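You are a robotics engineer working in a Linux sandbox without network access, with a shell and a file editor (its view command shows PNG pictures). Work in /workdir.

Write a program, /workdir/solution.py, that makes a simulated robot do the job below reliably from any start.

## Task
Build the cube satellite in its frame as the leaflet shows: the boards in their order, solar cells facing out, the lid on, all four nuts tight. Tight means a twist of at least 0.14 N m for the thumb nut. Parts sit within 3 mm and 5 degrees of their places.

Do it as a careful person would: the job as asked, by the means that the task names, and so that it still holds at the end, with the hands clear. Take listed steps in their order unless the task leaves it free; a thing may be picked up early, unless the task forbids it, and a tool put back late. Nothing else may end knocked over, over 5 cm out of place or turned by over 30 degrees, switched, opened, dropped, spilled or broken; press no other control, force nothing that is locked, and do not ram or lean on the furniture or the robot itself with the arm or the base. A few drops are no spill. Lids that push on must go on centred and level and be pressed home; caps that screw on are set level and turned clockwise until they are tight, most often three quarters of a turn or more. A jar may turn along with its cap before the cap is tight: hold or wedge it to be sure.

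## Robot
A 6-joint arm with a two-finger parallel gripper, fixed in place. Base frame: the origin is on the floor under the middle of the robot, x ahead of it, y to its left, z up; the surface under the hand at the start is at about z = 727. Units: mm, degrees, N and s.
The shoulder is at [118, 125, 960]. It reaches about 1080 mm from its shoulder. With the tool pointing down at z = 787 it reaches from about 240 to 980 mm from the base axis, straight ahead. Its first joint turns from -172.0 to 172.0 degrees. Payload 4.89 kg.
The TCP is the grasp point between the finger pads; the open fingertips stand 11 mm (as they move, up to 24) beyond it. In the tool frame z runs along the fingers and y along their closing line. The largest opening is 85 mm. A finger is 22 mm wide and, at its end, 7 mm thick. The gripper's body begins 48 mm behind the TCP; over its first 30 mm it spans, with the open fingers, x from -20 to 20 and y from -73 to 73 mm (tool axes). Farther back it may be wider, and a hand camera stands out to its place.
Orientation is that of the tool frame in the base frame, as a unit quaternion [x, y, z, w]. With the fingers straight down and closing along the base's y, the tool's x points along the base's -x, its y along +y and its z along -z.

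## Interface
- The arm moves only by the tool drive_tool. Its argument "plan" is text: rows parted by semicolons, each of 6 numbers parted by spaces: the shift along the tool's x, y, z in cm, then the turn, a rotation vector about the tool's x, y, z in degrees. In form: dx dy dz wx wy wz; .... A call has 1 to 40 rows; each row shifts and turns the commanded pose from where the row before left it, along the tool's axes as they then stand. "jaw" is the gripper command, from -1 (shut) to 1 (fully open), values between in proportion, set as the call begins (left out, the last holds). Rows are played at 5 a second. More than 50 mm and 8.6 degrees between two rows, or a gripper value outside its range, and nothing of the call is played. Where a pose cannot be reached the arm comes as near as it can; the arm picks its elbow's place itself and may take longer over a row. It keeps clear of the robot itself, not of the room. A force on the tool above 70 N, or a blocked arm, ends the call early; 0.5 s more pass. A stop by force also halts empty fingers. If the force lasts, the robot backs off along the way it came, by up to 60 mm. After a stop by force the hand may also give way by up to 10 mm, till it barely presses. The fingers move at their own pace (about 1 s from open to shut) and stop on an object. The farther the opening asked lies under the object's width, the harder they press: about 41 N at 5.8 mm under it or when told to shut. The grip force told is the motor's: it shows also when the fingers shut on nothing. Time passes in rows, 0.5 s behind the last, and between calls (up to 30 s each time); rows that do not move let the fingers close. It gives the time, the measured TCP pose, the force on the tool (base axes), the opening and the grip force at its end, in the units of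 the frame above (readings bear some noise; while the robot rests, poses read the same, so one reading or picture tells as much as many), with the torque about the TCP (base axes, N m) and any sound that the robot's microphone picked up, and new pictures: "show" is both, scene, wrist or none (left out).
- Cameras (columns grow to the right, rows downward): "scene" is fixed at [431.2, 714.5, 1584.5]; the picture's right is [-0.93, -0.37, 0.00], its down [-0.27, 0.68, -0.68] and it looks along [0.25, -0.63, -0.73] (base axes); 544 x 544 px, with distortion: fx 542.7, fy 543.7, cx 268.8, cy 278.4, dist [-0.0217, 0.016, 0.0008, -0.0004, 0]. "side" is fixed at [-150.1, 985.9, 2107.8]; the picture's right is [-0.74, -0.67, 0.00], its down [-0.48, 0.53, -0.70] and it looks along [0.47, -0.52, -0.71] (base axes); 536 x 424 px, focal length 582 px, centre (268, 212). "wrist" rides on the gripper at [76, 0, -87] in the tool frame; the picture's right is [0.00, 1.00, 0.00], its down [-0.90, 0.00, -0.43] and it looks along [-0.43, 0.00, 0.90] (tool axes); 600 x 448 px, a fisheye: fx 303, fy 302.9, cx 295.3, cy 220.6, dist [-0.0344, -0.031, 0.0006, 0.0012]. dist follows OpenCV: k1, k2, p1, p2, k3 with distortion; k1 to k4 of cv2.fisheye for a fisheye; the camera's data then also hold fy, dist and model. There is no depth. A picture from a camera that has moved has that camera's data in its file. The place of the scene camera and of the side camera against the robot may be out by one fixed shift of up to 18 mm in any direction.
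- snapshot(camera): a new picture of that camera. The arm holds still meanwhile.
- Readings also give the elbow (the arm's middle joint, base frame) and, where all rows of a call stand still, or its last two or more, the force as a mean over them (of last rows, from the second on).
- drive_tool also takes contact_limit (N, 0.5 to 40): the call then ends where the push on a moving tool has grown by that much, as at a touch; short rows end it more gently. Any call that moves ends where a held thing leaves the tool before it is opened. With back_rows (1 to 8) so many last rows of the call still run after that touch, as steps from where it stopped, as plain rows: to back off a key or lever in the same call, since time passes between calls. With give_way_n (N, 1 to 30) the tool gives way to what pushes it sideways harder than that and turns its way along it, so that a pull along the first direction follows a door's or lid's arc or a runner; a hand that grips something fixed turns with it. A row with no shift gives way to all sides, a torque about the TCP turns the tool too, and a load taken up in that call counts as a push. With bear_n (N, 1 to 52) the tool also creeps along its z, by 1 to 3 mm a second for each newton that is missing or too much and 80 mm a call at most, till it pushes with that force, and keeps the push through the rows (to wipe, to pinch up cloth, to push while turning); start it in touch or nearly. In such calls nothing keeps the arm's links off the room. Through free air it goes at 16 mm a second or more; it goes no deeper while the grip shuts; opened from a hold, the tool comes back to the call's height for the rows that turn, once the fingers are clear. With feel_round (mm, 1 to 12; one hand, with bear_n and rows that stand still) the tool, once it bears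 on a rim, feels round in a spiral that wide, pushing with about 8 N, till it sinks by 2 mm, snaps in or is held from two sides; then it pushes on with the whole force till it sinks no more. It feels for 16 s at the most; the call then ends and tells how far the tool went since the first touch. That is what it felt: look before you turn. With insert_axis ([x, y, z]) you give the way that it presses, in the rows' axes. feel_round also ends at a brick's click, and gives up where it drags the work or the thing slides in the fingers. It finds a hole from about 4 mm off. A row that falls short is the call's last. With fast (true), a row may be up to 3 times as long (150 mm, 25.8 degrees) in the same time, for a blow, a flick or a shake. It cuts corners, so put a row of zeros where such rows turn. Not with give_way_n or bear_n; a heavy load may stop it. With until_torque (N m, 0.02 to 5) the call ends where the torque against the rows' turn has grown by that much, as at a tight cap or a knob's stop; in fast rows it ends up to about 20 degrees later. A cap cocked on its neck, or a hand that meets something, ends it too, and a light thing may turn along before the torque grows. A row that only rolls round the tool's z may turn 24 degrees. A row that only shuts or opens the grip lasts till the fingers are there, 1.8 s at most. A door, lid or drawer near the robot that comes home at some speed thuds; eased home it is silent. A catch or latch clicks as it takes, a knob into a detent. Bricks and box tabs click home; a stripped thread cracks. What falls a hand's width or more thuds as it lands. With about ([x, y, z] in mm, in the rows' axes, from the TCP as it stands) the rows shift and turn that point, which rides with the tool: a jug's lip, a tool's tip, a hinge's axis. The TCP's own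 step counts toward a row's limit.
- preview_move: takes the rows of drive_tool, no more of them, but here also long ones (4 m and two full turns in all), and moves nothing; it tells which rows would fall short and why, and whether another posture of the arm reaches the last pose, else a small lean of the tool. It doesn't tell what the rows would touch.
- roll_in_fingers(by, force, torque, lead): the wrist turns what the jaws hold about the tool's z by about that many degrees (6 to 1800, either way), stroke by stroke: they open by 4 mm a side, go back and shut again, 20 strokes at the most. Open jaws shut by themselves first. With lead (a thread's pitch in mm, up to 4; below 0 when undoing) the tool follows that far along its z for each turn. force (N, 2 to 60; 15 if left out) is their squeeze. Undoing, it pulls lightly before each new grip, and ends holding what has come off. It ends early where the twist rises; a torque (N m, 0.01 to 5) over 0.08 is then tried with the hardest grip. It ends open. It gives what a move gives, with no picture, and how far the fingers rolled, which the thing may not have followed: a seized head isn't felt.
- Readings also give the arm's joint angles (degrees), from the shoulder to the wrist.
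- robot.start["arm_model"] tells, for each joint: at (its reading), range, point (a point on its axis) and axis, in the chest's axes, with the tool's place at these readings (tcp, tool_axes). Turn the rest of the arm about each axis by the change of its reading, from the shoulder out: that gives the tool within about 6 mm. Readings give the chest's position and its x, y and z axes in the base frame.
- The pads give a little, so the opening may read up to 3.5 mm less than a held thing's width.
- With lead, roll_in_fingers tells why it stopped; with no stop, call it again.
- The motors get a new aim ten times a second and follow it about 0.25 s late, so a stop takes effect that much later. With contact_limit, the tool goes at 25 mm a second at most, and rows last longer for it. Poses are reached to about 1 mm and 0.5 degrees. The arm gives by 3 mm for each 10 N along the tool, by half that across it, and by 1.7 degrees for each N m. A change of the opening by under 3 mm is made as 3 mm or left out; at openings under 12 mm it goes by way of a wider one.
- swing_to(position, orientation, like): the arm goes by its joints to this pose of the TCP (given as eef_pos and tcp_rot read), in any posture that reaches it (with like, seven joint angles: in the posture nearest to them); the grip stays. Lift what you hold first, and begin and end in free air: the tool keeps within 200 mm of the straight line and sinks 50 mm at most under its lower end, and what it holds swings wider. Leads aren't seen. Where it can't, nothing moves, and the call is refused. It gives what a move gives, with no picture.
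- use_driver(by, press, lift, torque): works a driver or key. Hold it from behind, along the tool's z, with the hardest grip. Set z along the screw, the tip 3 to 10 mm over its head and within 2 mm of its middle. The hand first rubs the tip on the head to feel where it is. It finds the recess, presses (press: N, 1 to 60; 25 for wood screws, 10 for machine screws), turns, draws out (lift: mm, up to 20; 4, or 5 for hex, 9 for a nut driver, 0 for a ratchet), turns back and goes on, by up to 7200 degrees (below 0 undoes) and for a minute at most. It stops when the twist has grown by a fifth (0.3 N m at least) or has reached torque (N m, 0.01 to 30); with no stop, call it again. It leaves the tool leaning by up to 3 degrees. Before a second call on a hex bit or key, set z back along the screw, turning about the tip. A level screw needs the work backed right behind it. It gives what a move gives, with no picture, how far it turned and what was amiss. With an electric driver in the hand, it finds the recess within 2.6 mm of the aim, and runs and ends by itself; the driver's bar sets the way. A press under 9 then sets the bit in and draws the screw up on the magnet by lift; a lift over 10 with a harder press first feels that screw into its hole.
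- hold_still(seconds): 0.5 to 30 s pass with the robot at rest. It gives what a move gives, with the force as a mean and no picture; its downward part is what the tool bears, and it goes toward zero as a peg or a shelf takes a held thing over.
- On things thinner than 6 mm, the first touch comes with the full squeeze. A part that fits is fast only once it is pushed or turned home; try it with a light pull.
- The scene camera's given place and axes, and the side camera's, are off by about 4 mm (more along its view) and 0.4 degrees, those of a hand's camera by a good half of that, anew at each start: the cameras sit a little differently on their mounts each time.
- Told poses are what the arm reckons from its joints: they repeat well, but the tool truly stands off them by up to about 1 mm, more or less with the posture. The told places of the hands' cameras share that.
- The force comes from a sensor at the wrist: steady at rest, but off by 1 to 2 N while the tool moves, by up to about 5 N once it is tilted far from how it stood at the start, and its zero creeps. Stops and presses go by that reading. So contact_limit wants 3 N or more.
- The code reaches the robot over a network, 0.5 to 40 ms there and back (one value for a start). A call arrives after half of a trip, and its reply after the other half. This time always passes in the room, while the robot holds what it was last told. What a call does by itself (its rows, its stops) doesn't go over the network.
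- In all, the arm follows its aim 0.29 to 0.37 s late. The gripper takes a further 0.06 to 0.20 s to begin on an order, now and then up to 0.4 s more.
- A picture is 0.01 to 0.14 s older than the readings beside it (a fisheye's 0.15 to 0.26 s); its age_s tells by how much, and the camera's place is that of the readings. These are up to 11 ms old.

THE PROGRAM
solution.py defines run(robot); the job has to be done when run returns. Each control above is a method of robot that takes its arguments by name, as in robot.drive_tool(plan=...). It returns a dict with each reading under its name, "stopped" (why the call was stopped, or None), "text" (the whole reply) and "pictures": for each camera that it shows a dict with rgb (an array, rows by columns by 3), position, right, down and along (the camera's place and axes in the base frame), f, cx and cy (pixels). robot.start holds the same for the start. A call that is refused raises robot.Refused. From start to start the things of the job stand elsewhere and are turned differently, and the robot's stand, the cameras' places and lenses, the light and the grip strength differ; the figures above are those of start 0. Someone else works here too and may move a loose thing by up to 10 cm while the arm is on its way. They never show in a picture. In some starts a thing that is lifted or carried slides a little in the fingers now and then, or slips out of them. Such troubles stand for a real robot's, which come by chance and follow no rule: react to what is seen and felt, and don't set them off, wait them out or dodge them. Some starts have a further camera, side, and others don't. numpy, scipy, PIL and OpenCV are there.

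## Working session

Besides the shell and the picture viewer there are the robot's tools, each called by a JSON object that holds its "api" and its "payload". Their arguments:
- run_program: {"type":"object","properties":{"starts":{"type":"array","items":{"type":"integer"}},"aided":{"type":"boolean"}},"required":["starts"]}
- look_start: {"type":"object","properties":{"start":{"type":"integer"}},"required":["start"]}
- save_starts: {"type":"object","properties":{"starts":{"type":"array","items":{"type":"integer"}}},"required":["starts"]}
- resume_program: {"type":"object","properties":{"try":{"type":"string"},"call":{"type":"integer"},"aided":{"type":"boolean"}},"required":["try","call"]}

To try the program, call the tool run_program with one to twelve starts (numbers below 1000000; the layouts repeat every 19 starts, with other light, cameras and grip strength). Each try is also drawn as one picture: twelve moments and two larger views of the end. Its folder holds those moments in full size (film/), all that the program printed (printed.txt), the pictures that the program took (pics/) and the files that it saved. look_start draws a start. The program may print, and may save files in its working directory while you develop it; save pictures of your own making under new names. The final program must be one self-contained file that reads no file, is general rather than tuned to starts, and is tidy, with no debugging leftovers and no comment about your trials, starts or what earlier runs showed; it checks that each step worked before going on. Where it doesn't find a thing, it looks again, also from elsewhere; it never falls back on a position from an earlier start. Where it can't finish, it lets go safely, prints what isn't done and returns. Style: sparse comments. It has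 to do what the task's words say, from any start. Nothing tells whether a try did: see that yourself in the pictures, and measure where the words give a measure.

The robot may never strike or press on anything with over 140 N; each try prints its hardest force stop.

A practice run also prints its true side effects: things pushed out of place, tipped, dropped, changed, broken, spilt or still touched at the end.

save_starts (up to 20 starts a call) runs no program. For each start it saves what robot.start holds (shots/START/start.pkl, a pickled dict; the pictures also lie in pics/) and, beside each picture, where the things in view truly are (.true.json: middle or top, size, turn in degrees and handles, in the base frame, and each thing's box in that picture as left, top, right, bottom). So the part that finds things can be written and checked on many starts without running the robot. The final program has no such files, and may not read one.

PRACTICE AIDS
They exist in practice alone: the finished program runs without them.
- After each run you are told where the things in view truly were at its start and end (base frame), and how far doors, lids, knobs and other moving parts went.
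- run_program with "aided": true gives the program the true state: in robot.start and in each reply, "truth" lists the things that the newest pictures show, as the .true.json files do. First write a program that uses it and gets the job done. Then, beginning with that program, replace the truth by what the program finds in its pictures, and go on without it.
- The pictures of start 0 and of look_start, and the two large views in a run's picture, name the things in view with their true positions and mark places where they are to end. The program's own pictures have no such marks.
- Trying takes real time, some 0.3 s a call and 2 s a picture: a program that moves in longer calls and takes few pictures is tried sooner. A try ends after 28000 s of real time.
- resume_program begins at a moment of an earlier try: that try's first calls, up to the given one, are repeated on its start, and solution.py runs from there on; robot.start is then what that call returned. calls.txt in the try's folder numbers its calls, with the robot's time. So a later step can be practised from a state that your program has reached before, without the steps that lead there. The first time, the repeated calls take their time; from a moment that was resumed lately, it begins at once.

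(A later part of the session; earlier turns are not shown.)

View /workdir/v/a.png

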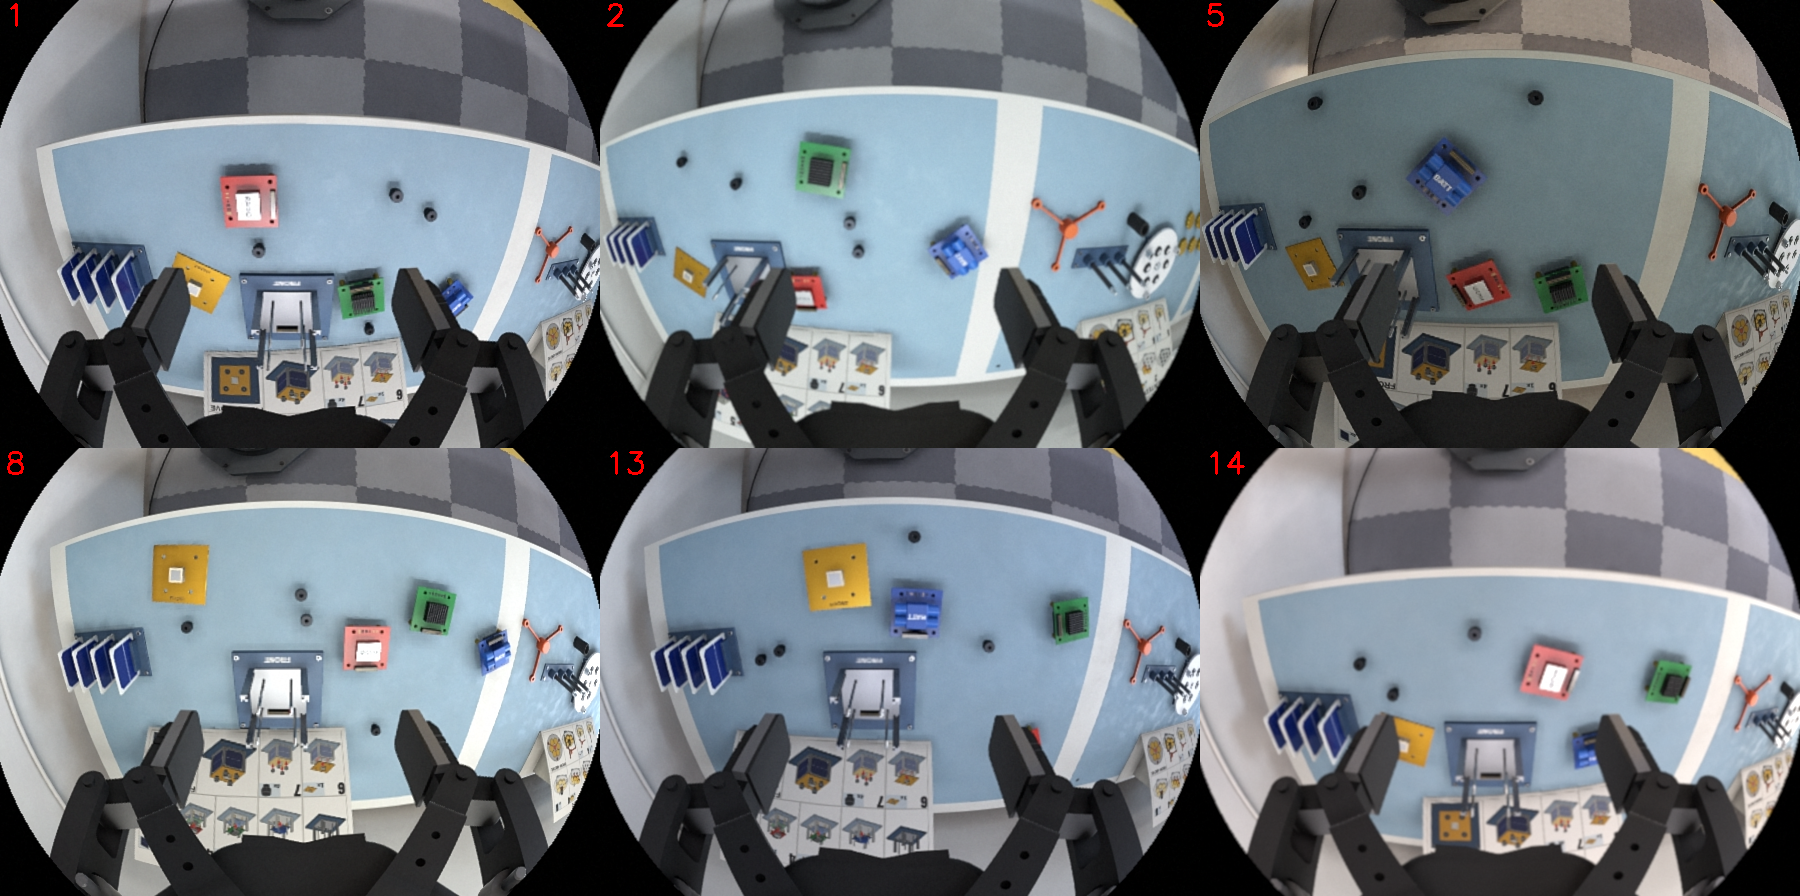

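```bash
cd /workdir; mkdir -p dev; cat > dev/base.py <<'EOF'
import numpy as np, cv2, pickle
from scipy.spatial.transform import Rotation as Rot

DOWN = np.diag([-1.0, 1.0, -1.0])
def Rz(d): return Rot.from_euler('z', d, degrees=True).as_matrix()
def Ry(d): return Rot.from_euler('y', d, degrees=True).as_matrix()
def Rx(d): return Rot.from_euler('x', d, degrees=True).as_matrix()
def down(yaw=0, pitch=0): return Rz(yaw) @ Ry(pitch) @ DOWN
CAM = np.array([76., 0, -87])

class Arm:
    def __init__(s, robot):
        s.r = robot; s.n = 0; s.log = []
        s.take(robot.start)
    def take(s, o):
        s.o = o
        s.p = np.array(o['eef_pos'], float); s.R = Rot.from_quat(o['tcp_rot']).as_matrix()
        return o
    def rows(s, p0, R0, p, R, step=40., turn=8.):
        rv = Rot.from_matrix(R0.T @ R).as_rotvec(degrees=True)
        n = int(max(1, np.ceil(np.linalg.norm(p - p0) / step), np.ceil(np.linalg.norm(rv) / turn)))
        out = []; Rc = R0; dR = Rot.from_rotvec(rv / n, degrees=True).as_matrix()
        for i in range(n):
            out.append(np.r_[Rc.T @ (p - p0) / n / 10, rv / n]); Rc = Rc @ dR
        return out
    def drive(s, rows, **k):
        plan = '; '.join(' '.join('%.4f' % v for v in r) for r in rows)
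        return s.take(s.r.drive_tool(plan=plan, **k))
    def go(s, p, R=None, step=40., turn=8., still=0, **k):
        R = s.R if R is None else R
        rows = s.rows(s.p, s.R, np.array(p, float), R, step, turn) + [np.zeros(6)] * still
        while len(rows) > 40:
            s.drive(rows[:40]); rows = rows[40:]
        return s.drive(rows, **k)
    def snap(s, name, cam='wrist'):
        o = s.r.snapshot(camera=cam)
        pic = o['pictures'][cam]
        pickle.dump(dict(pic=pic, o={k: v for k, v in s.o.items() if k != 'pictures'}, truth=o.get('truth')), open(name + '.pkl', 'wb'))
        cv2.imwrite(name + '.png', pic['rgb'][:, :, ::-1])
        return pic
    def look(s, target, dist, yaw, pitch, name):
        R = down(yaw, pitch)
        along = R @ np.array([-0.4286, 0, 0.9035])
        p = np.array(target, float) - along * dist - R @ CAM
        o = s.go(p, R, still=2)
        print(name, np.round(p, 1), o['eef_pos'], o['tcp_rot'], o['stopped'], o['joint angles'])
        return s.snap(name)
EOF
cat > dev/e1.py <<'EOF'
def run(robot):
    a = Arm(robot)
    F = np.array([785., 70, 727])
    o = a.go([650, 70, 1000], down(0))
    print(o['text'])
    a.snap('top0')
    a.look(F + [170, 0, 120], 330, 0, -20, 'leaf0')
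    a.look(F + [170, 110, 130], 230, 0, -20, 'leaf1')
    a.look(F + [170, -110, 130], 230, 0, -20, 'leaf2')
    a.look(F + [0, 0, 60], 260, 0, 25.4, 'frame0')
    a.look(F + [0, 0, 60], 200, 0, 25.4, 'frame1')
    a.look(F + [0, 0, 60], 200, 0, 0, 'frame2')
    a.look(F + [0, 0, 60], 220, 0, -25, 'frame3')
    a.go([650, 70, 1000], down(0))
    for nm, c in (('radio', [597, 307, 746]), ('batt', [793, 205, 749]), ('comp', [755, 470, 747]), ('lid', [610, -39, 735]), ('nut', [636, 210, 738])):
        a.go([c[0], c[1], 950], down(0))
        a.look(c, 170, 0, 25.4, nm + '0')
        a.look(c, 170, 0, -25, nm + '1')
        a.go([a.p[0], a.p[1], 950], down(0))
    a.go([735, -275, 980], down(0))
    a.look([735, -275, 800], 200, 0, 25.4, 'rack0')
    a.look([735, -275, 780], 220, 0, -15, 'rack1')
    a.look([735, -205, 780], 220, -80, -15, 'rack2')
    a.go([735, -275, 980], down(0))
    a.look([735, -345, 780], 220, 70, -15, 'rack3')
EOF
cat dev/base.py dev/e1.py > solution.py
```

```text
(no output)
```

{"api": "run_program", "payload": {"starts": [0], "aided": true}}

```text
start 0: the program ran to its end; ended at 75 s after 57 calls; force stops 0; side effects: none; picture: runs/003_start0/film.png
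truly, at the start (base frame, mm): battery board middle [793.0, 205.0, 749.0], turned 92.0 degrees; computer board middle [755.0, 470.0, 747.0], turned -34.0 degrees; radio board middle [597.0, 307.0, 746.0], turned -148.0 degrees; solar panel middle [735.0, -205.0, 776.0], turned -180.0 degrees; solar panel middle [735.0, -251.0, 776.0], turned -180.0 degrees; solar panel middle [735.0, -299.0, 776.0], turned 180.0 degrees; solar panel middle [735.0, -345.0, 776.0], turned -180.0 degrees; antenna lid middle [610.0, -39.0, 735.0], turned -123.0 degrees; thumb nut middle [739.0, 305.0, 738.0], turned 60.0 degrees; thumb nut middle [630.0, 96.0, 738.0], turned 106.0 degrees; thumb nut middle [636.0, 210.0, 738.0], turned -179.0 degrees; thumb nut middle [784.0, -90.0, 738.0], turned -90.0 degrees
truly, at the end (base frame, mm): battery board middle [793.0, 205.0, 749.0], turned 92.0 degrees; computer board middle [755.0, 470.0, 747.0], turned -34.0 degrees; radio board middle [597.0, 307.0, 746.0], turned -148.0 degrees; solar panel middle [735.0, -205.0, 776.0], turned -180.0 degrees; solar panel middle [735.0, -251.0, 776.0], turned -180.0 degrees; solar panel middle [735.0, -299.0, 776.0], turned 180.0 degrees; solar panel middle [735.0, -345.0, 776.0], turned -180.0 degrees; antenna lid middle [610.0, -39.0, 735.0], turned -123.0 degrees; thumb nut middle [739.0, 305.0, 738.0], turned 60.0 degrees; thumb nut middle [630.0, 96.0, 738.0], turned 106.0 degrees; thumb nut middle [636.0, 210.0, 738.0], turned -179.0 degrees; thumb nut middle [784.0, -90.0, 738.0], turned -90.0 degrees
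962.8] [891.9, 180.6, 962.7] [-0.003, 0.984, -0.001, 0.175] None [3.5, 43.0, 0.0, 64.2, 127.4, 91.3, 2.9]
leaf2 [892.5 -40.  962.8] [892.3, -41.2, 962.0] [0.002, 0.985, 0.003, 0.175] None [-13.5, 40.1, 0.0, 69.1, 128.8, 85.1, -12.5]
frame0 [816.4  70.  935.8] [816.4, 70.0, 935.6] [0.0, 0.975, -0.002, -0.221] None [-4.2, 61.0, 0.0, 24.5, 60.1, 92.0, -3.8]
frame1 [816.4  70.  875.8] [816.0, 70.0, 875.8] [0.0, 0.975, -0.002, -0.221] None [-4.2, 60.9, 0.0, 33.4, 68.9, 92.0, -3.8]
frame2 [775.3  70.  880.7] [775.1, 70.2, 880.8] [-0.001, 1.0, 0.0, 0.002] None [-5.2, 36.9, 0.0, 79.9, 117.1, 89.9, -5.2]
frame3 [721.2  70.  880.6] [721.5, 70.2, 880.8] [0.002, 0.976, 0.001, 0.217] None [-6.6, 26.0, 0.0, 110.4, 161.3, 87.1, -5.8]
radio0 [628.4 307.  804.8] [627.7, 307.4, 804.8] [-0.001, 0.976, 0.003, -0.22] None [14.0, 44.3, 0.0, 76.2, 95.8, 83.7, 12.6]
radio1 [571.7 307.  807.7] [572.4, 307.8, 807.7] [0.0, 0.976, -0.002, 0.216] None [21.9, 29.8, 0.0, 120.8, 173.9, 99.3, 20.0]
batt0 [824.4 205.  807.8] [824.7, 204.8, 808.2] [0.0, 0.976, -0.002, -0.217] None [4.7, 70.2, 0.0, 24.7, 70.0, 88.2, 4.3]
batt1 [767.7 205.  810.7] [767.9, 205.3, 811.4] [0.0, 0.977, -0.001, 0.215] None [6.7, 40.5, 0.0, 98.1, 163.3, 92.9, 6.0]
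comp0 [786.4 470.  805.8] [773.4, 468.6, 863.0] [0.0, 0.991, 0.001, -0.134] None [22.6, 77.8, 0.0, 1.7, 65.2, 84.0, 21.8]
comp1 [729.7 470.  808.7] [729.3, 469.9, 808.5] [-0.001, 0.976, 0.001, 0.216] None [29.1, 49.8, 0.0, 78.7, 150.7, 101.7, 26.7]
lid0 [641.4 -39.  793.8] [641.2, -39.7, 792.5] [-0.001, 0.976, -0.002, -0.22] None [-14.5, 39.3, 0.0, 87.7, 102.3, 96.4, -13.2]
lid1 [584.7 -39.  796.7] [585.1, -38.7, 797.3] [0.0, 0.976, 0.0, 0.216] None [-23.6, 24.7, 0.0, 135.4, 183.3, 80.3, -21.6]
nut0 [667.4 210.  796.8] [667.4, 210.5, 796.6] [-0.002, 0.975, 0.002, -0.221] None [6.1, 45.4, 0.0, 75.4, 95.4, 87.2, 5.2]
nut1 [610.7 210.  799.7] [610.6, 210.1, 800.1] [-0.002, 0.976, 0.0, 0.216] None [9.4, 29.8, 0.0, 123.7, 178.2, 94.0, 8.3]
rack0 [ 766.4 -275.   888.8] [766.2, -274.4, 888.0] [-0.003, 0.975, -0.001, -0.223] None [-27.6, 58.8, 0.0, 36.3, 72.0, 101.8, -25.5]
rack1 [ 688.4 -275.   883.2] [688.0, -274.7, 883.8] [-0.001, 0.991, -0.001, 0.132] None [-38.3, 28.6, 0.0, 98.6, 139.2, 80.7, -37.3]
rack2 [ 726.9 -159.1  883.2] [727.5, -159.5, 883.0] [0.64, 0.757, -0.086, 0.099] None [-20.1, 32.0, 0.0, 91.5, 131.0, 103.1, 59.5]
rack3 [ 719.1 -388.8  883.2] [719.9, -389.1, 883.8] [-0.57, 0.812, 0.071, 0.105] None [-44.9, 44.7, 0.0, 65.2, 103.9, 76.6, -115.8]
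```

```bash
cd /workdir; ls runs/003_start0 runs/003_start0/*/ | head -120; cat > dev/mont.py <<'EOF'
import sys,cv2,numpy as np
# mont.py out scale cols [crop=x0,y0,x1,y1] files...
out,sc,cols=sys.argv[1],float(sys.argv[2]),int(sys.argv[3]); fs=sys.argv[4:]
crop=None
if fs[0].startswith('crop='): crop=list(map(int,fs[0][5:].split(','))); fs=fs[1:]
ims=[]
for f in fs:
    im=cv2.imread(f)
    if crop: im=im[crop[1]:crop[3],crop[0]:crop[2]]
    im=cv2.resize(im,None,fx=sc,fy=sc,interpolation=cv2.INTER_CUBIC if sc>1 else cv2.INTER_AREA)
    cv2.putText(im,f.split('/')[-1][:-4],(3,14),0,0.5,(0,0,255),1); ims.append(im)
h=max(i.shape[0] for i in ims); w=max(i.shape[1] for i in ims)
ims=[cv2.copyMakeBorder(i,0,h-i.shape[0],0,w-i.shape[1],0) for i in ims]
while len(ims)%cols: ims.append(np.zeros_like(ims[0]))
cv2.imwrite(out,np.vstack([np.hstack(ims[i:i+cols]) for i in range(0,len(ims),cols)]))
EOF
head -30 runs/003_start0/printed.txt
```

```text
runs/003_start0:
batt0.pkl
batt0.png
batt1.pkl
batt1.png
calls.txt
comp0.pkl
comp0.png
comp1.pkl
comp1.png
film
film.png
frame0.pkl
frame0.png
frame1.pkl
frame1.png
frame2.pkl
frame2.png
frame3.pkl
frame3.png
leaf0.pkl
leaf0.png
leaf1.pkl
leaf1.png
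leaf2.pkl
leaf2.png
lid0.pkl
lid0.png
lid1.pkl
lid1.png
nut0.pkl
nut0.png
nut1.pkl
nut1.png
pics
printed.txt
rack0.pkl
rack0.png
rack1.pkl
rack1.png
rack2.pkl
rack2.png
rack3.pkl
rack3.png
radio0.pkl
radio0.png
radio1.pkl
radio1.png
solution.py
top0.pkl
top0.png

runs/003_start0/film/:
00_0s.png
01_6s.png
02_17s.png
03_23s.png
04_29s.png
05_35s.png
06_45s.png
07_51s.png
08_57s.png
09_64s.png
10_75s.png
11_75s.png

runs/003_start0/pics/:
000_scene.json
000_scene.png
000_side.json
000_side.png
000_wrist.json
000_wrist.png
002_wrist.json
002_wrist.png
004_wrist.json
004_wrist.png
007_wrist.json
007_wrist.png
009_wrist.json
009_wrist.png
011_wrist.json
011_wrist.png
014_wrist.json
014_wrist.png
016_wrist.json
016_wrist.png
018_wrist.json
018_wrist.png
023_wrist.json
023_wrist.png
026_wrist.json
026_wrist.png
031_wrist.json
031_wrist.png
033_wrist.json
033_wrist.png
038_wrist.json
038_wrist.png
040_wrist.json
040_wrist.png
046_wrist.json
046_wrist.png
048_wrist.json
048_wrist.png
053_wrist.json
053_wrist.png
055_wrist.json
055_wrist.png
061_wrist.json
061_wrist.png
063_wrist.json
063_wrist.png
066_wrist.json
066_wrist.png
070_wrist.json
070_wrist.png
time: 1.6
eef_pos: [650.0, 70.8, 1000.4]
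tcp_rot: [0.001, 1.0, -0.002, -0.001]
wrist_force: [-0.4, -0.2, -0.3]
moment: [0.03, -0.07, 0.0]
grip_width: 85.1
gripper_force: 0.1
joint angles: [-6.1, 14.9, 0.0, 94.2, 109.0, 90.2, -6.0]
elbow: [169.1, -4.9, 1370.9]
joints allow a turn about the tool's z of: [180.0, -160.0]
chest position: [-0.0, 0.1, 960.3]
chest axes: [[1.0, 0.0001, 0.0], [-0.0001, 1.0, -0.0001], [0.0, 0.0001, 1.0]]
leaf0 [ 821.3   70.  1023. ] [821.2, 69.9, 1023.5] [0.001, 0.985, 0.002, 0.173] None [-5.5, 28.2, 0.0, 79.2, 127.2, 88.0, -5.0]
leaf1 [892.5 180.  962.8] [891.9, 180.6, 962.7] [-0.003, 0.984, -0.001, 0.175] None [3.5, 43.0, 0.0, 64.2, 127.4, 91.3, 2.9]
leaf2 [892.5 -40.  962.8] [892.3, -41.2, 962.0] [0.002, 0.985, 0.003, 0.175] None [-13.5, 40.1, 0.0, 69.1, 128.8, 85.1, -12.5]
frame0 [816.4  70.  935.8] [816.4, 70.0, 935.6] [0.0, 0.975, -0.002, -0.221] None [-4.2, 61.0, 0.0, 24.5, 60.1, 92.0, -3.8]
frame1 [816.4  70.  875.8] [816.0, 70.0, 875.8] [0.0, 0.975, -0.002, -0.221] None [-4.2, 60.9, 0.0, 33.4, 68.9, 92.0, -3.8]
frame2 [775.3  70.  880.7] [775.1, 70.2, 880.8] [-0.001, 1.0, 0.0, 0.002] None [-5.2, 36.9, 0.0, 79.9, 117.1, 89.9, -5.2]
frame3 [721.2  70.  880.6] [721.5, 70.2, 880.8] [0.002, 0.976, 0.001, 0.217] None [-6.6, 26.0, 0.0, 110.4, 161.3, 87.1, -5.8]
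radio0 [628.4 307.  804.8] [627.7, 307.4, 804.8] [-0.001, 0.976, 0.003, -0.22] None [14.0, 44.3, 0.0, 76.2, 95.8, 83.7, 12.6]
radio1 [571.7 307.  807.7] [572.4, 307.8, 807.7] [0.0, 0.976, -0.002, 0.216] None [21.9, 29.8, 0.0, 120.8, 173.9, 99.3, 20.0]
batt0 [824.4 205.  807.8] [824.7, 204.8, 808.2] [0.0, 0.976, -0.002, -0.217] None [4.7, 70.2, 0.0, 24.7, 70.0, 88.2, 4.3]
batt1 [767.7 205.  810.7] [767.9, 205.3, 811.4] [0.0, 0.977, -0.001, 0.215] None [6.7, 40.5, 0.0, 98.1, 163.3, 92.9, 6.0]
comp0 [786.4 470.  805.8] [773.4, 468.6, 863.0] [0.0, 0.991, 0.001, -0.134] None [22.6, 77.8, 0.0, 1.7, 65.2, 84.0, 21.8]
comp1 [729.7 470.  808.7] [729.3, 469.9, 808.5] [-0.001, 0.976, 0.001, 0.216] None [29.1, 49.8, 0.0, 78.7, 150.7, 101.7, 26.7]
lid0 [641.4 -39.  793.8] [641.2, -39.7, 792.5] [-0.001, 0.976, -0.002, -0.22] None [-14.5, 39.3, 0.0, 87.7, 102.3, 96.4, -13.2]
lid1 [584.7 -39.  796.7] [585.1, -38.7, 797.3] [0.0, 0.976, 0.0, 0.216] None [-23.6, 24.7, 0.0, 135.4, 183.3, 80.3, -21.6]
nut0 [667.4 210.  796.8] [667.4, 210.5, 796.6] [-0.002, 0.975, 0.002, -0.221] None [6.1, 45.4, 0.0, 75.4, 95.4, 87.2, 5.2]
nut1 [610.7 210.  799.7] [610.6, 210.1, 800.1] [-0.002, 0.976, 0.0, 0.216] None [9.4, 29.8, 0.0, 123.7, 178.2, 94.0, 8.3]
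rack0 [ 766.4 -275.   888.8] [766.2, -274.4, 888.0] [-0.003, 0.975, -0.001, -0.223] None [-27.6, 58.8, 0.0, 36.3, 72.0, 101.8, -25.5]
```

```bash
cd /workdir/runs/003_start0; python3 ../../dev/mont.py ../../v/a.png 1.5 2 leaf0.png leaf1.png leaf2.png top0.png;  python3 ../../dev/mont.py ../../v/b.png 2 2 crop=100,40,500,400 frame0.png frame1.png frame2.png frame3.png
```

```text
(no output)
```

View /workdir/v/a.png

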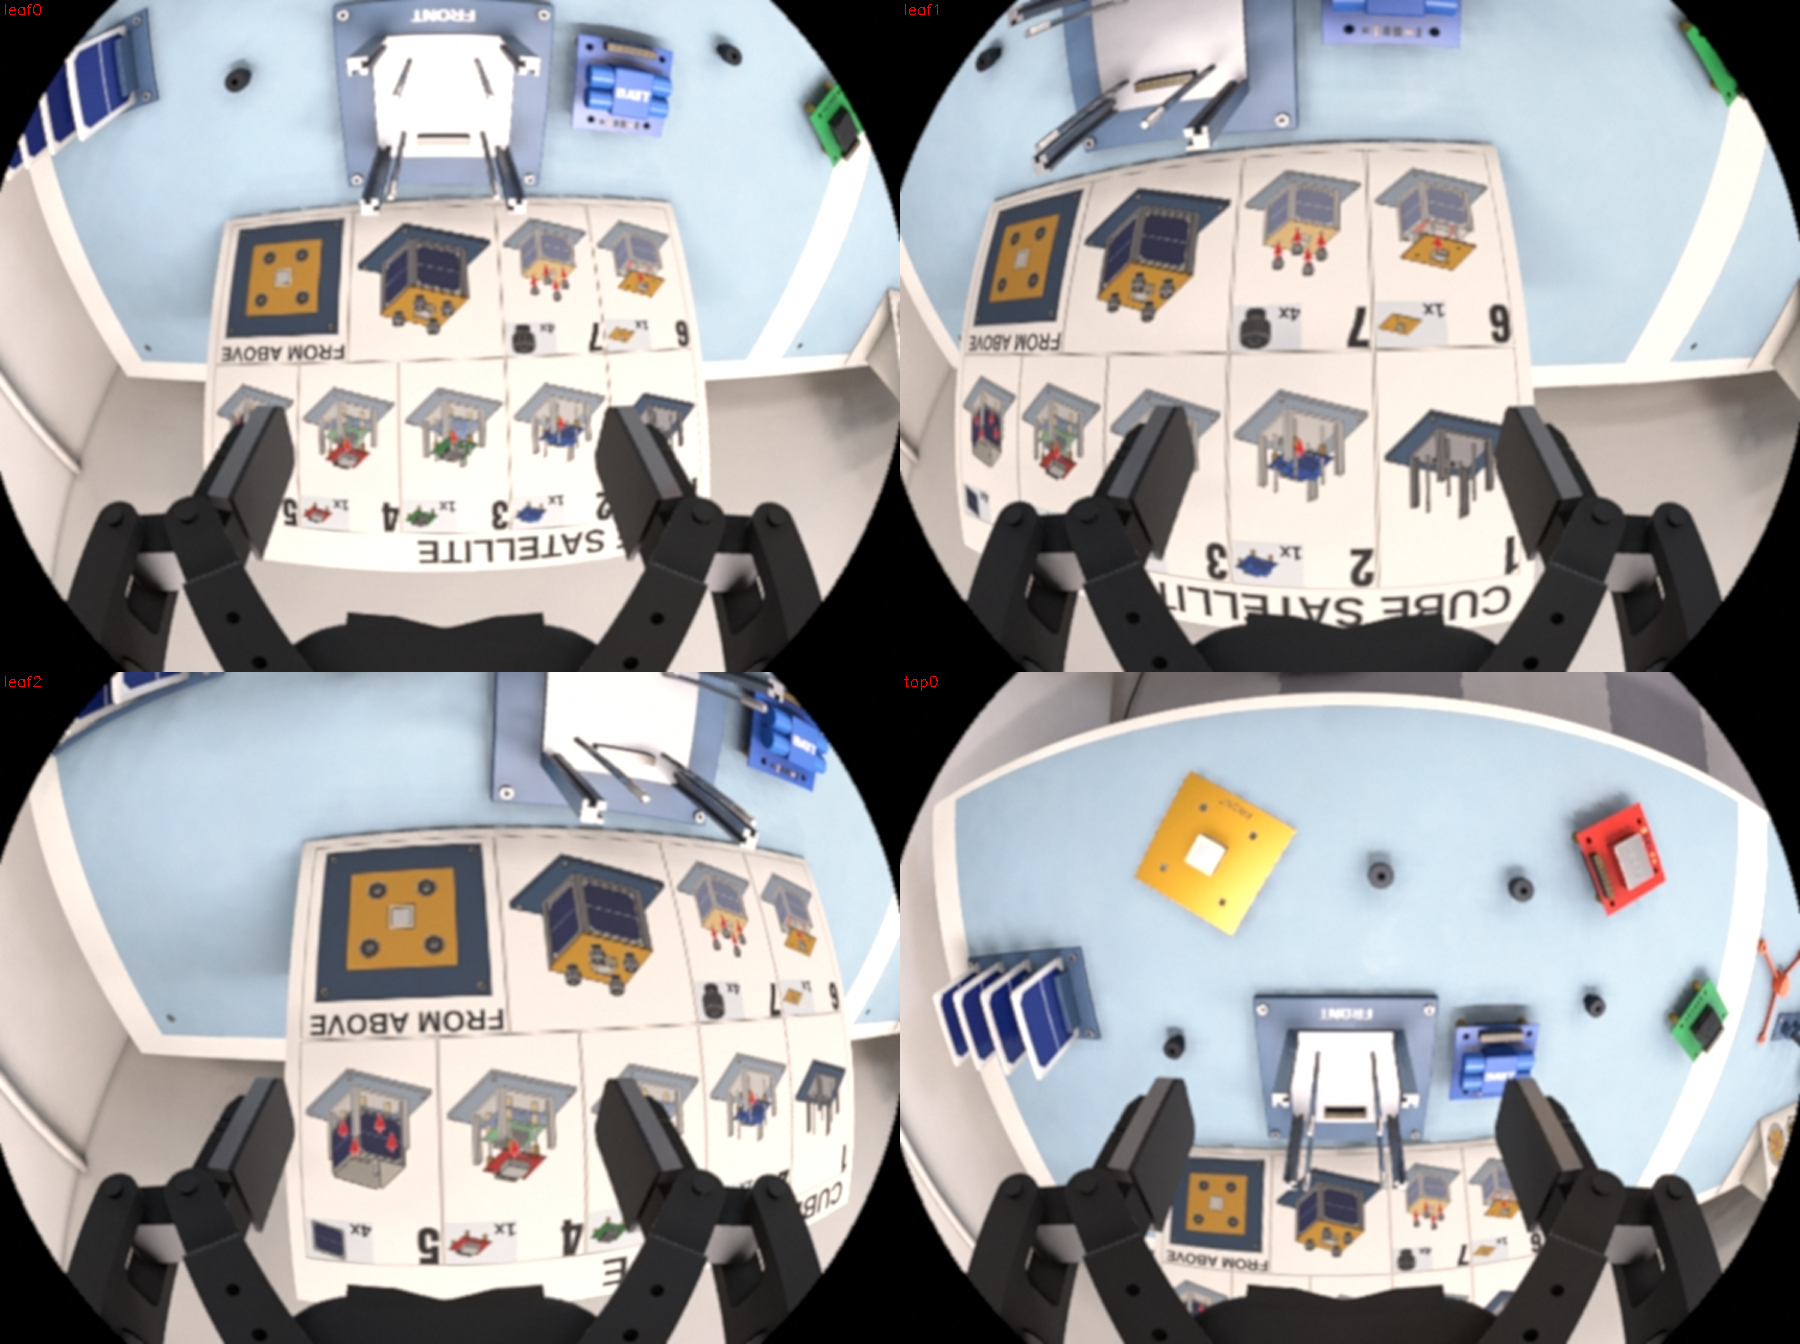

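View /workdir/v/b.png

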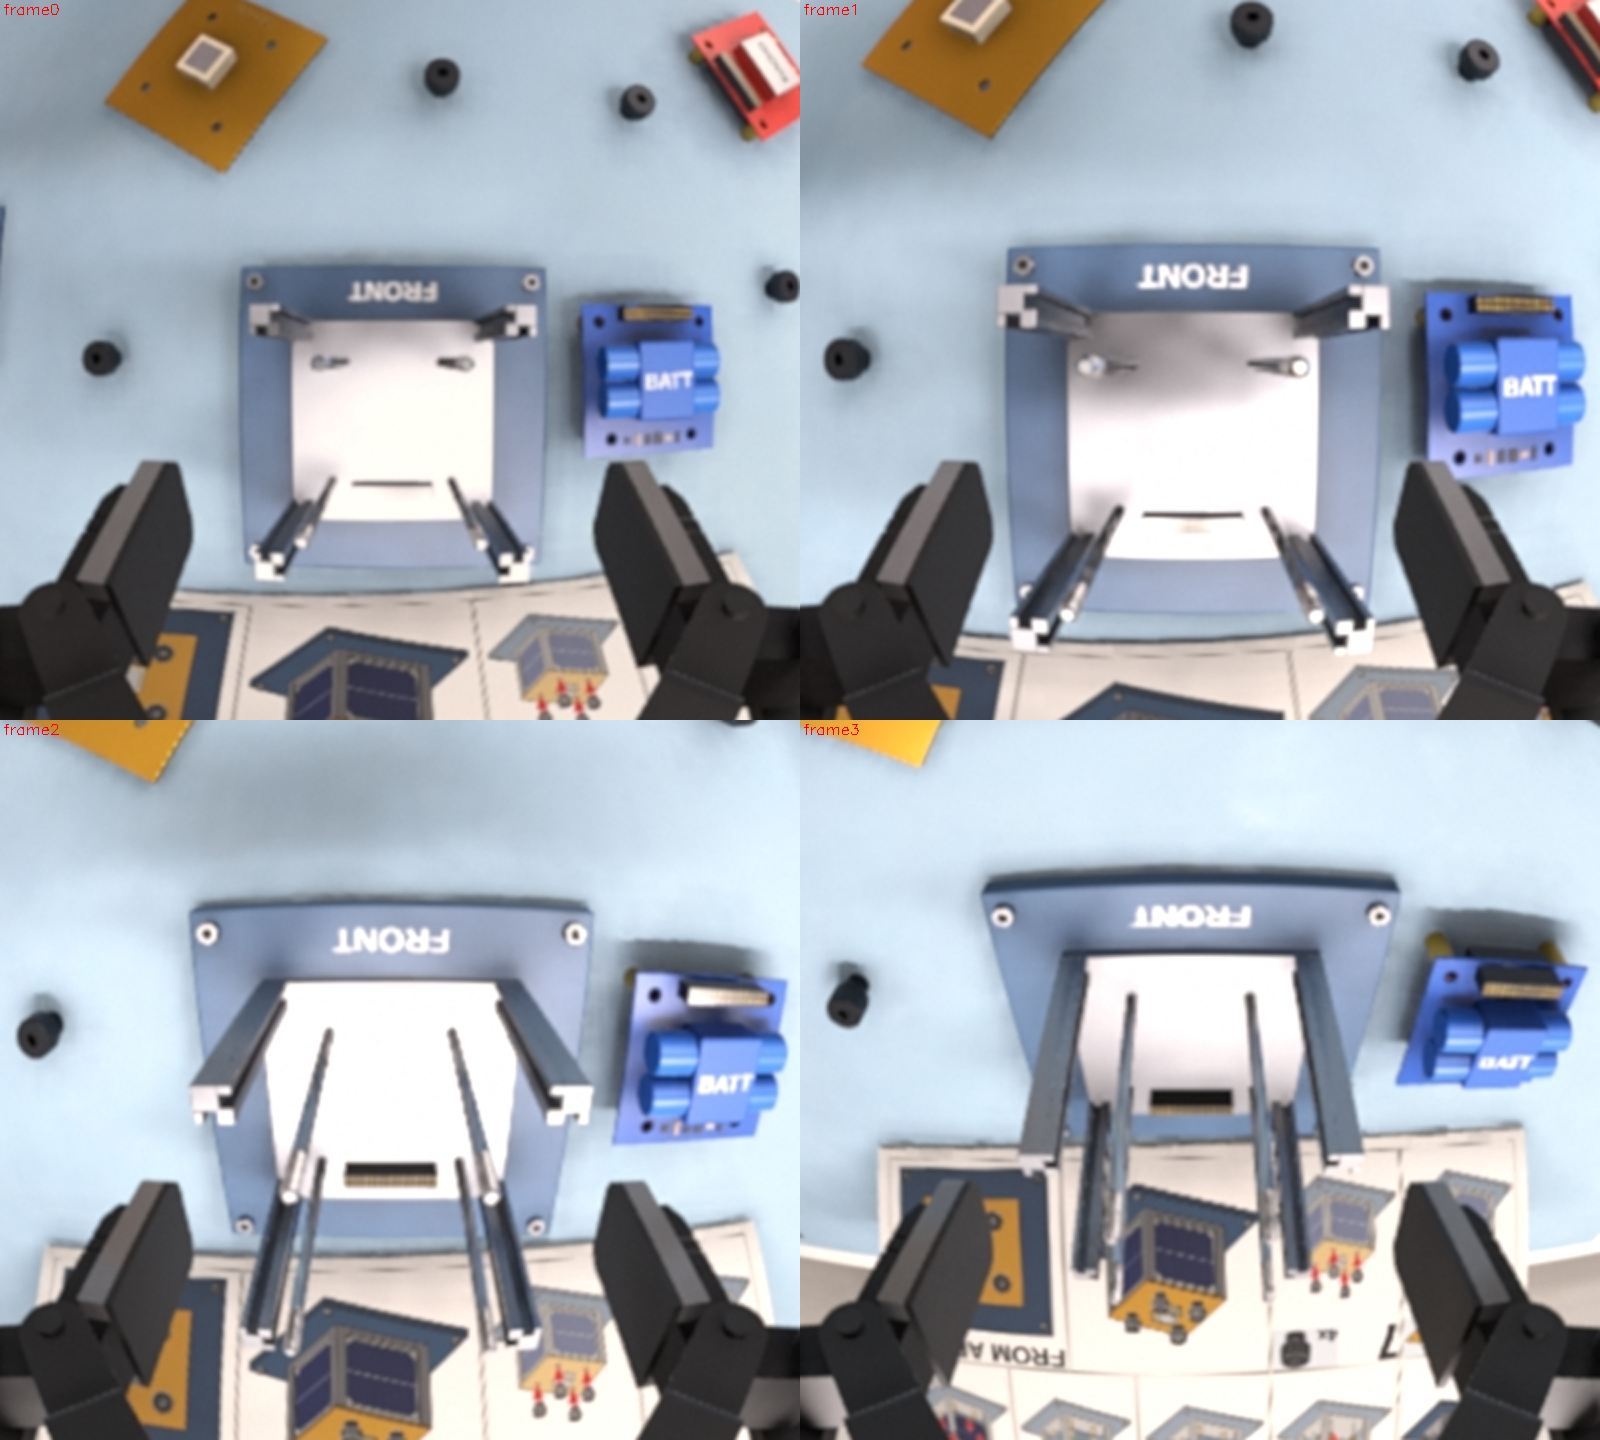

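```bash
cd /workdir/runs/003_start0; python3 ../../dev/mont.py ../../v/a.png 2.2 4 crop=195,120,395,320 batt0.png radio0.png comp0.png nut0.png batt1.png radio1.png comp1.png nut1.png;  python3 ../../dev/mont.py ../../v/b.png 1.8 3 crop=140,60,460,380 rack0.png rack1.png lid0.png rack2.png rack3.png lid1.png
```

```text
(no output)
```

View /workdir/v/a.png

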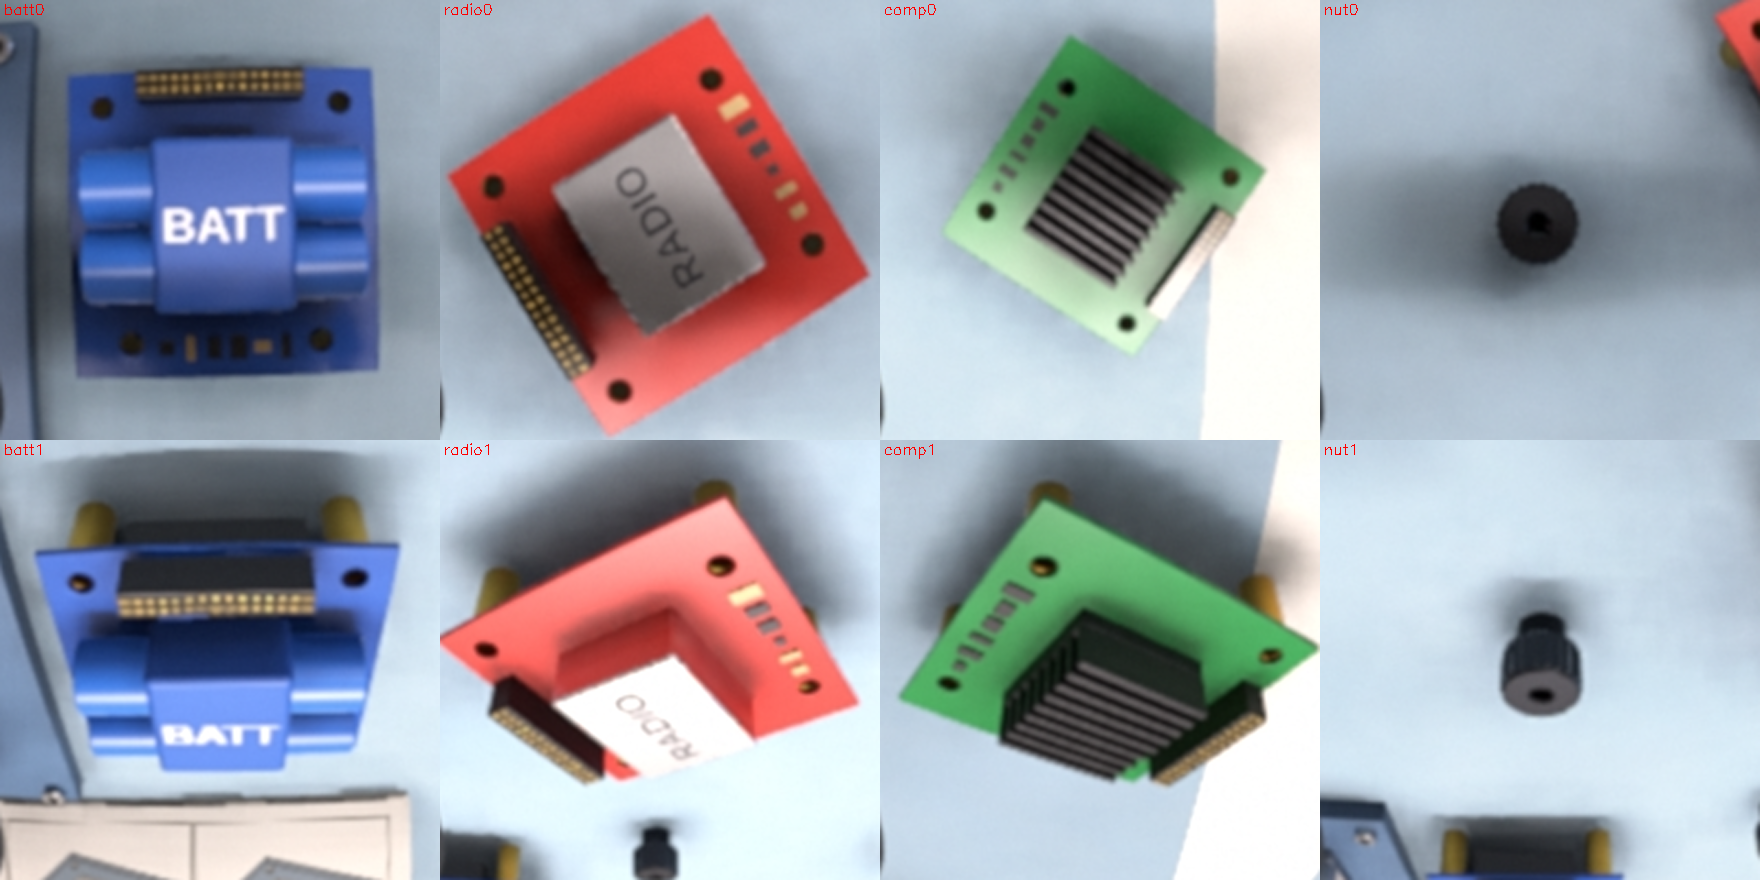

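View /workdir/v/b.png

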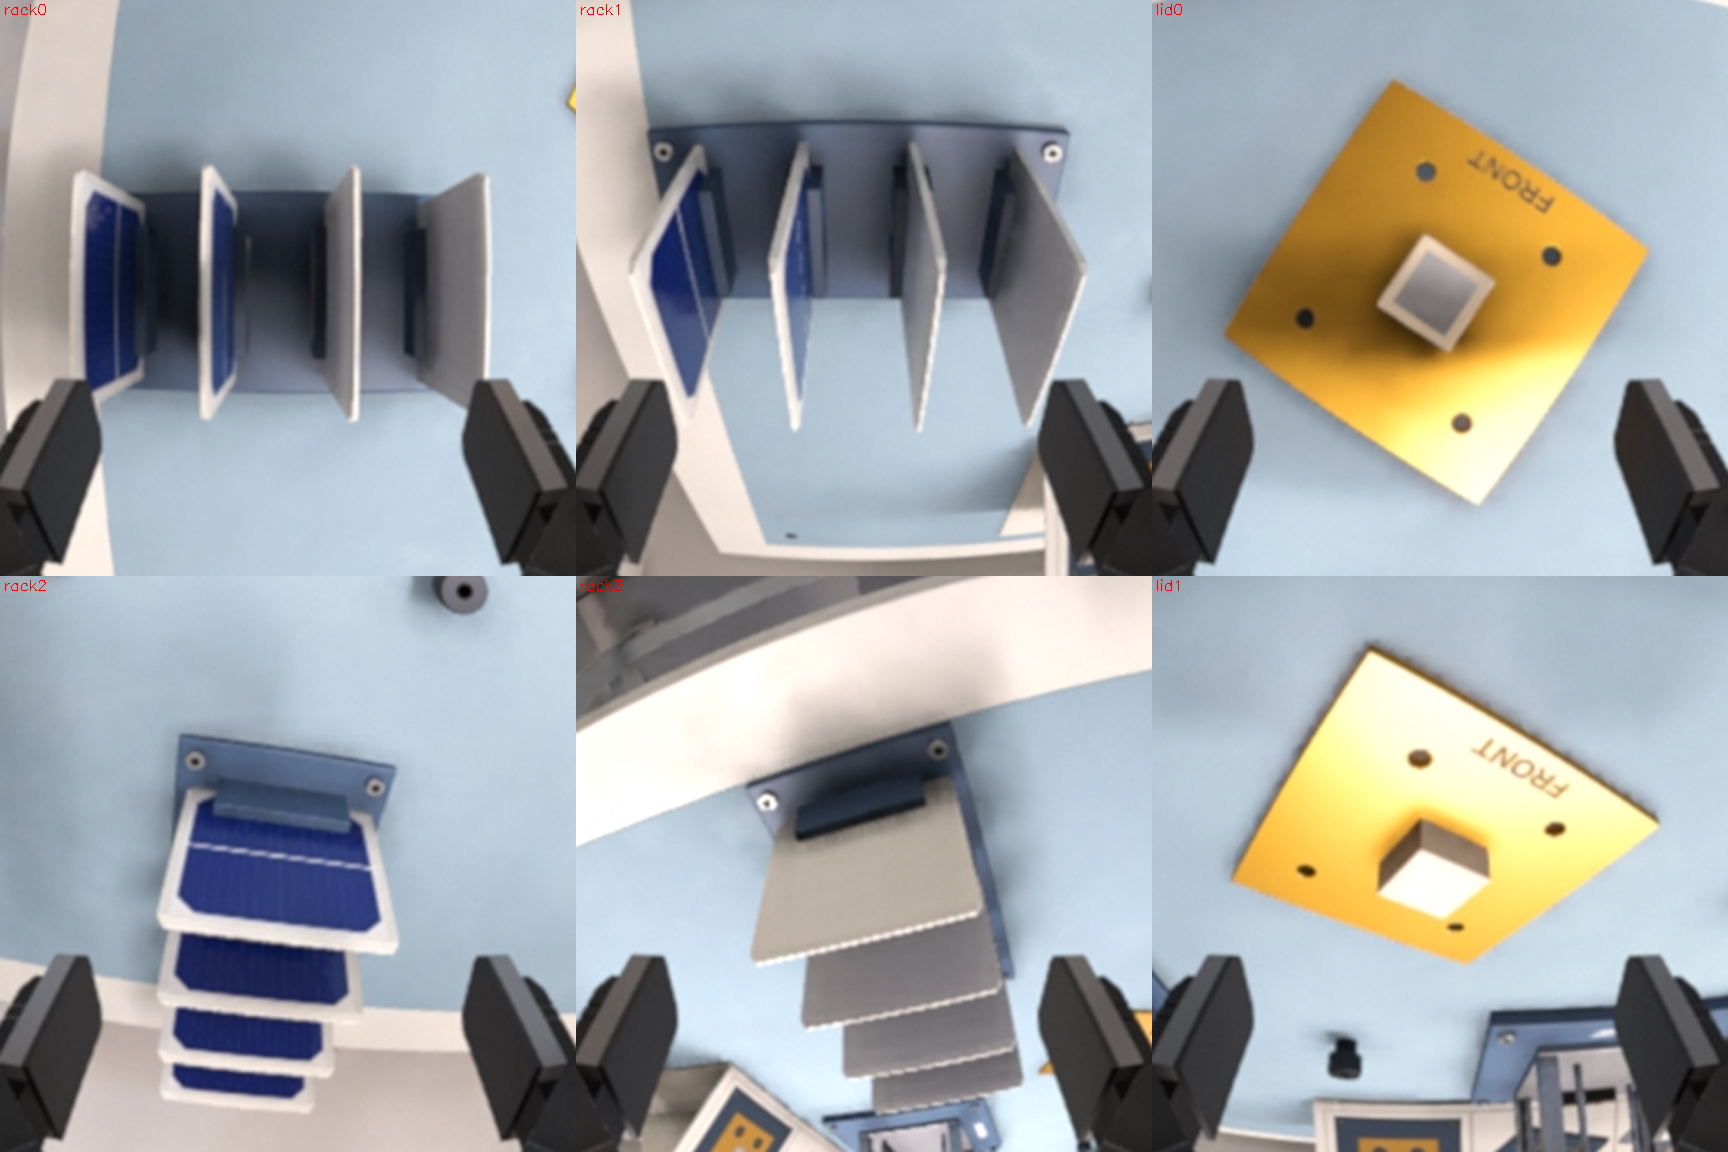

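```bash
cd /workdir; cat > dev/geo.py <<'EOF'
import numpy as np, cv2, pickle
class Cam:
    def __init__(s, pic):
        s.rgb = pic['rgb']; s.p = np.array(pic['position'], float)
        s.R = np.array([pic['right'], pic['down'], pic['along']], float)
        s.fx = pic['f']; s.fy = pic.get('fy', pic['f']); s.cx = pic['cx']; s.cy = pic['cy']
        s.d = np.array(pic.get('dist', [0] * 5), float); s.fish = pic.get('model') == 'fisheye'
    def proj(s, P):
        q = (np.asarray(P, float) - s.p) @ s.R.T
        x, y, z = q[..., 0], q[..., 1], q[..., 2]
        if s.fish:
            r = np.hypot(x, y) + 1e-9; t = np.arctan2(r, z); t2 = t * t; k = s.d
            g = t * (1 + t2 * (k[0] + t2 * (k[1] + t2 * (k[2] + t2 * k[3])))) / r
            u, v = x * g, y * g
        else:
            x, y = x / z, y / z; r2 = x * x + y * y; k = s.d
            g = 1 + r2 * (k[0] + r2 * (k[1] + r2 * k[4]))
            u = x * g + 2 * k[2] * x * y + k[3] * (r2 + 2 * x * x); v = y * g + k[2] * (r2 + 2 * y * y) + 2 * k[3] * x * y
        return np.stack([u * s.fx + s.cx, v * s.fy + s.cy], -1)
    def ray(s, uv):
        uv = np.asarray(uv, float); K = np.array([[s.fx, 0, s.cx], [0, s.fy, s.cy], [0, 0, 1]])
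        f = cv2.fisheye.undistortPoints if s.fish else cv2.undistortPoints
        n = f(uv.reshape(-1, 1, 2), K, s.d).reshape(-1, 2)
        d = np.c_[n, np.ones(len(n))] @ s.R
        d /= np.linalg.norm(d, axis=1)[:, None]
        return d.reshape(uv.shape[:-1] + (3,))
    def hit(s, uv, z):
        d = s.ray(uv); return s.p + d * ((z - s.p[2]) / d[..., 2])[..., None]
def load(f): return Cam(pickle.load(open(f, 'rb'))['pic'])
def tri(cams, uvs):
    A = np.zeros((3, 3)); b = np.zeros(3)
    for c, uv in zip(cams, uvs):
        d = c.ray(uv); M = np.eye(3) - np.outer(d, d); A += M; b += M @ c.p
    P = np.linalg.solve(A, b)
    return P, [np.round(c.proj(P) - uv, 1) for c, uv in zip(cams, uvs)]
def ortho(c, o, ex, ey, half, res, grid=10):
    n = int(half / res); t = np.arange(-n, n + 1) * res
    P = np.array(o, float) + t[None, :, None] * np.array(ex, float) + t[:, None, None] * np.array(ey, float)
    uv = c.proj(P).astype(np.float32)
    im = cv2.remap(c.rgb, uv[..., 0], uv[..., 1], cv2.INTER_CUBIC)[:, :, ::-1].copy()
    if grid:
        ov = im.copy()
        for g in range(-int(half // grid) * grid, int(half) + 1, grid):
            k = int(round(g / res)) + n
            cv2.line(ov, (k, 0), (k, 2 * n), (0, 0, 255) if g == 0 else (0, 200, 0), 1); cv2.line(ov, (0, k), (2 * n, k), (0, 0, 255) if g == 0 else (0, 200, 0), 1)
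        im = cv2.addWeighted(im, .65, ov, .35, 0)
    return im
EOF
python3 - <<'EOF'
import sys; sys.path.insert(0,'dev')
from geo import *
d='runs/003_start0/'
C={n:load(d+n+'.pkl') for n in ('frame0','frame1','frame2','frame3')}
def u(x,y): return np.array([(x%800+.5)/2-.5+100,(y%720+.5)/2-.5+40])
pts={'screwFL':[(254,281),(1022,265),(207,933),(1002,916)],
'screwFR':[(532,281),(1364,265),(575,934),(1379,915)],
'screwBL':[None,None,(245,1226),None],
'rodFL':[(318,361),(1091,365),(290,1196),None],
'rodFR':[(468,363),(1300,367),(491,1196),None],
'rodBL':[(301,542),(1068,614),(290,1348),None],
'rodBR':[(482,544),(1316,614),(490,1348),None],
'postFLout':[(251,305),(998,285),(191,1087),(1022,1157)],
'postFRout':[(535,306),(1389,286),(592,1087),(1361,1157)],
'plateFL':[(241,267),(1008,248),(190,910),(983,890)],
'plateFR':[(546,268),(1379,249),(593,911),(1399,891)],
'rodFLbase':[(347,361),(1133,367),(329,1031),(1131,995)],
'rodFRbase':[(439,361),(1252,367),(452,1031),(1250,995)],
'rodBLbase':[(333,480),(1119,510),(322,1160),None],
}
for k,v in pts.items():
    cs=[c for c,p in zip(C.values(),v) if p]; 
    if len(cs)>1:
        P,r=tri(cs,[u(*p) for p in v if p]); print(k,P.round(1),r)
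EOF
```

```text
screwFL [ 7.431e+02 -7.000e-01  7.397e+02] [array([-0.3,  0.4]), array([ 0.4, -0.4]), array([-0.2, -0.1]), array([0.2, 0.1])]
screwFR [743.1 144.1 740.5] [array([-0. ,  0.5]), array([-0. , -0.4]), array([-0. , -0.4]), array([0.1, 0.2])]
rodFL [784.9  47.9 851.5] [array([0.4, 0.7]), array([-1.4, -1. ]), array([ 0.8, -0.1])]
rodFR [785.4  96.  850.9] [array([-0.4,  0.6]), array([ 0.2, -0.8]), array([ 0.3, -0. ])]
rodBL [846.4  40.7 849.5] [array([0. , 0.7]), array([-0.1, -1.1]), array([0. , 0.2])]
rodBR [846.9 102.3 849. ] [array([-0.1,  0.3]), array([ 0.1, -0.5]), array([-0.1,  0.1])]
postFLout [764.3  20.6 834.1] [array([-0.3,  0.1]), array([1.1, 0. ]), array([ 0.2, -0. ]), array([-0.8,  0.2])]
postFRout [764.5 122.8 834.5] [array([-0. , -0.1]), array([-0.8, -0.1]), array([-0.6,  0.5]), array([ 1.3, -0.1])]
plateFL [734.3  -9.3 733.2] [array([0.1, 0.3]), array([ 0.6, -0.2]), array([-0.1, -0.1]), array([-0.7,  0.1])]
plateFR [734.8 153.  734.4] [array([-0.4,  0.2]), array([-0.1, -0.3]), array([-0.1,  0.2]), array([ 0.8, -0.1])]
rodFLbase [785.4  47.4 740.7] [array([-1.3,  1.1]), array([ 0.3, -1.6]), array([0.5, 0.3]), array([ 0.8, -0.1])]
rodFRbase [785.3  95.9 741.1] [array([0.6, 1.1]), array([ 0.3, -1.7]), array([-0.6,  0.4]), array([-0.5, -0.2])]
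rodBLbase [845.6  41.2 742.4] [array([-0.2,  0.4]), array([ 0.2, -0.6]), array([-0. ,  0.1])]
```

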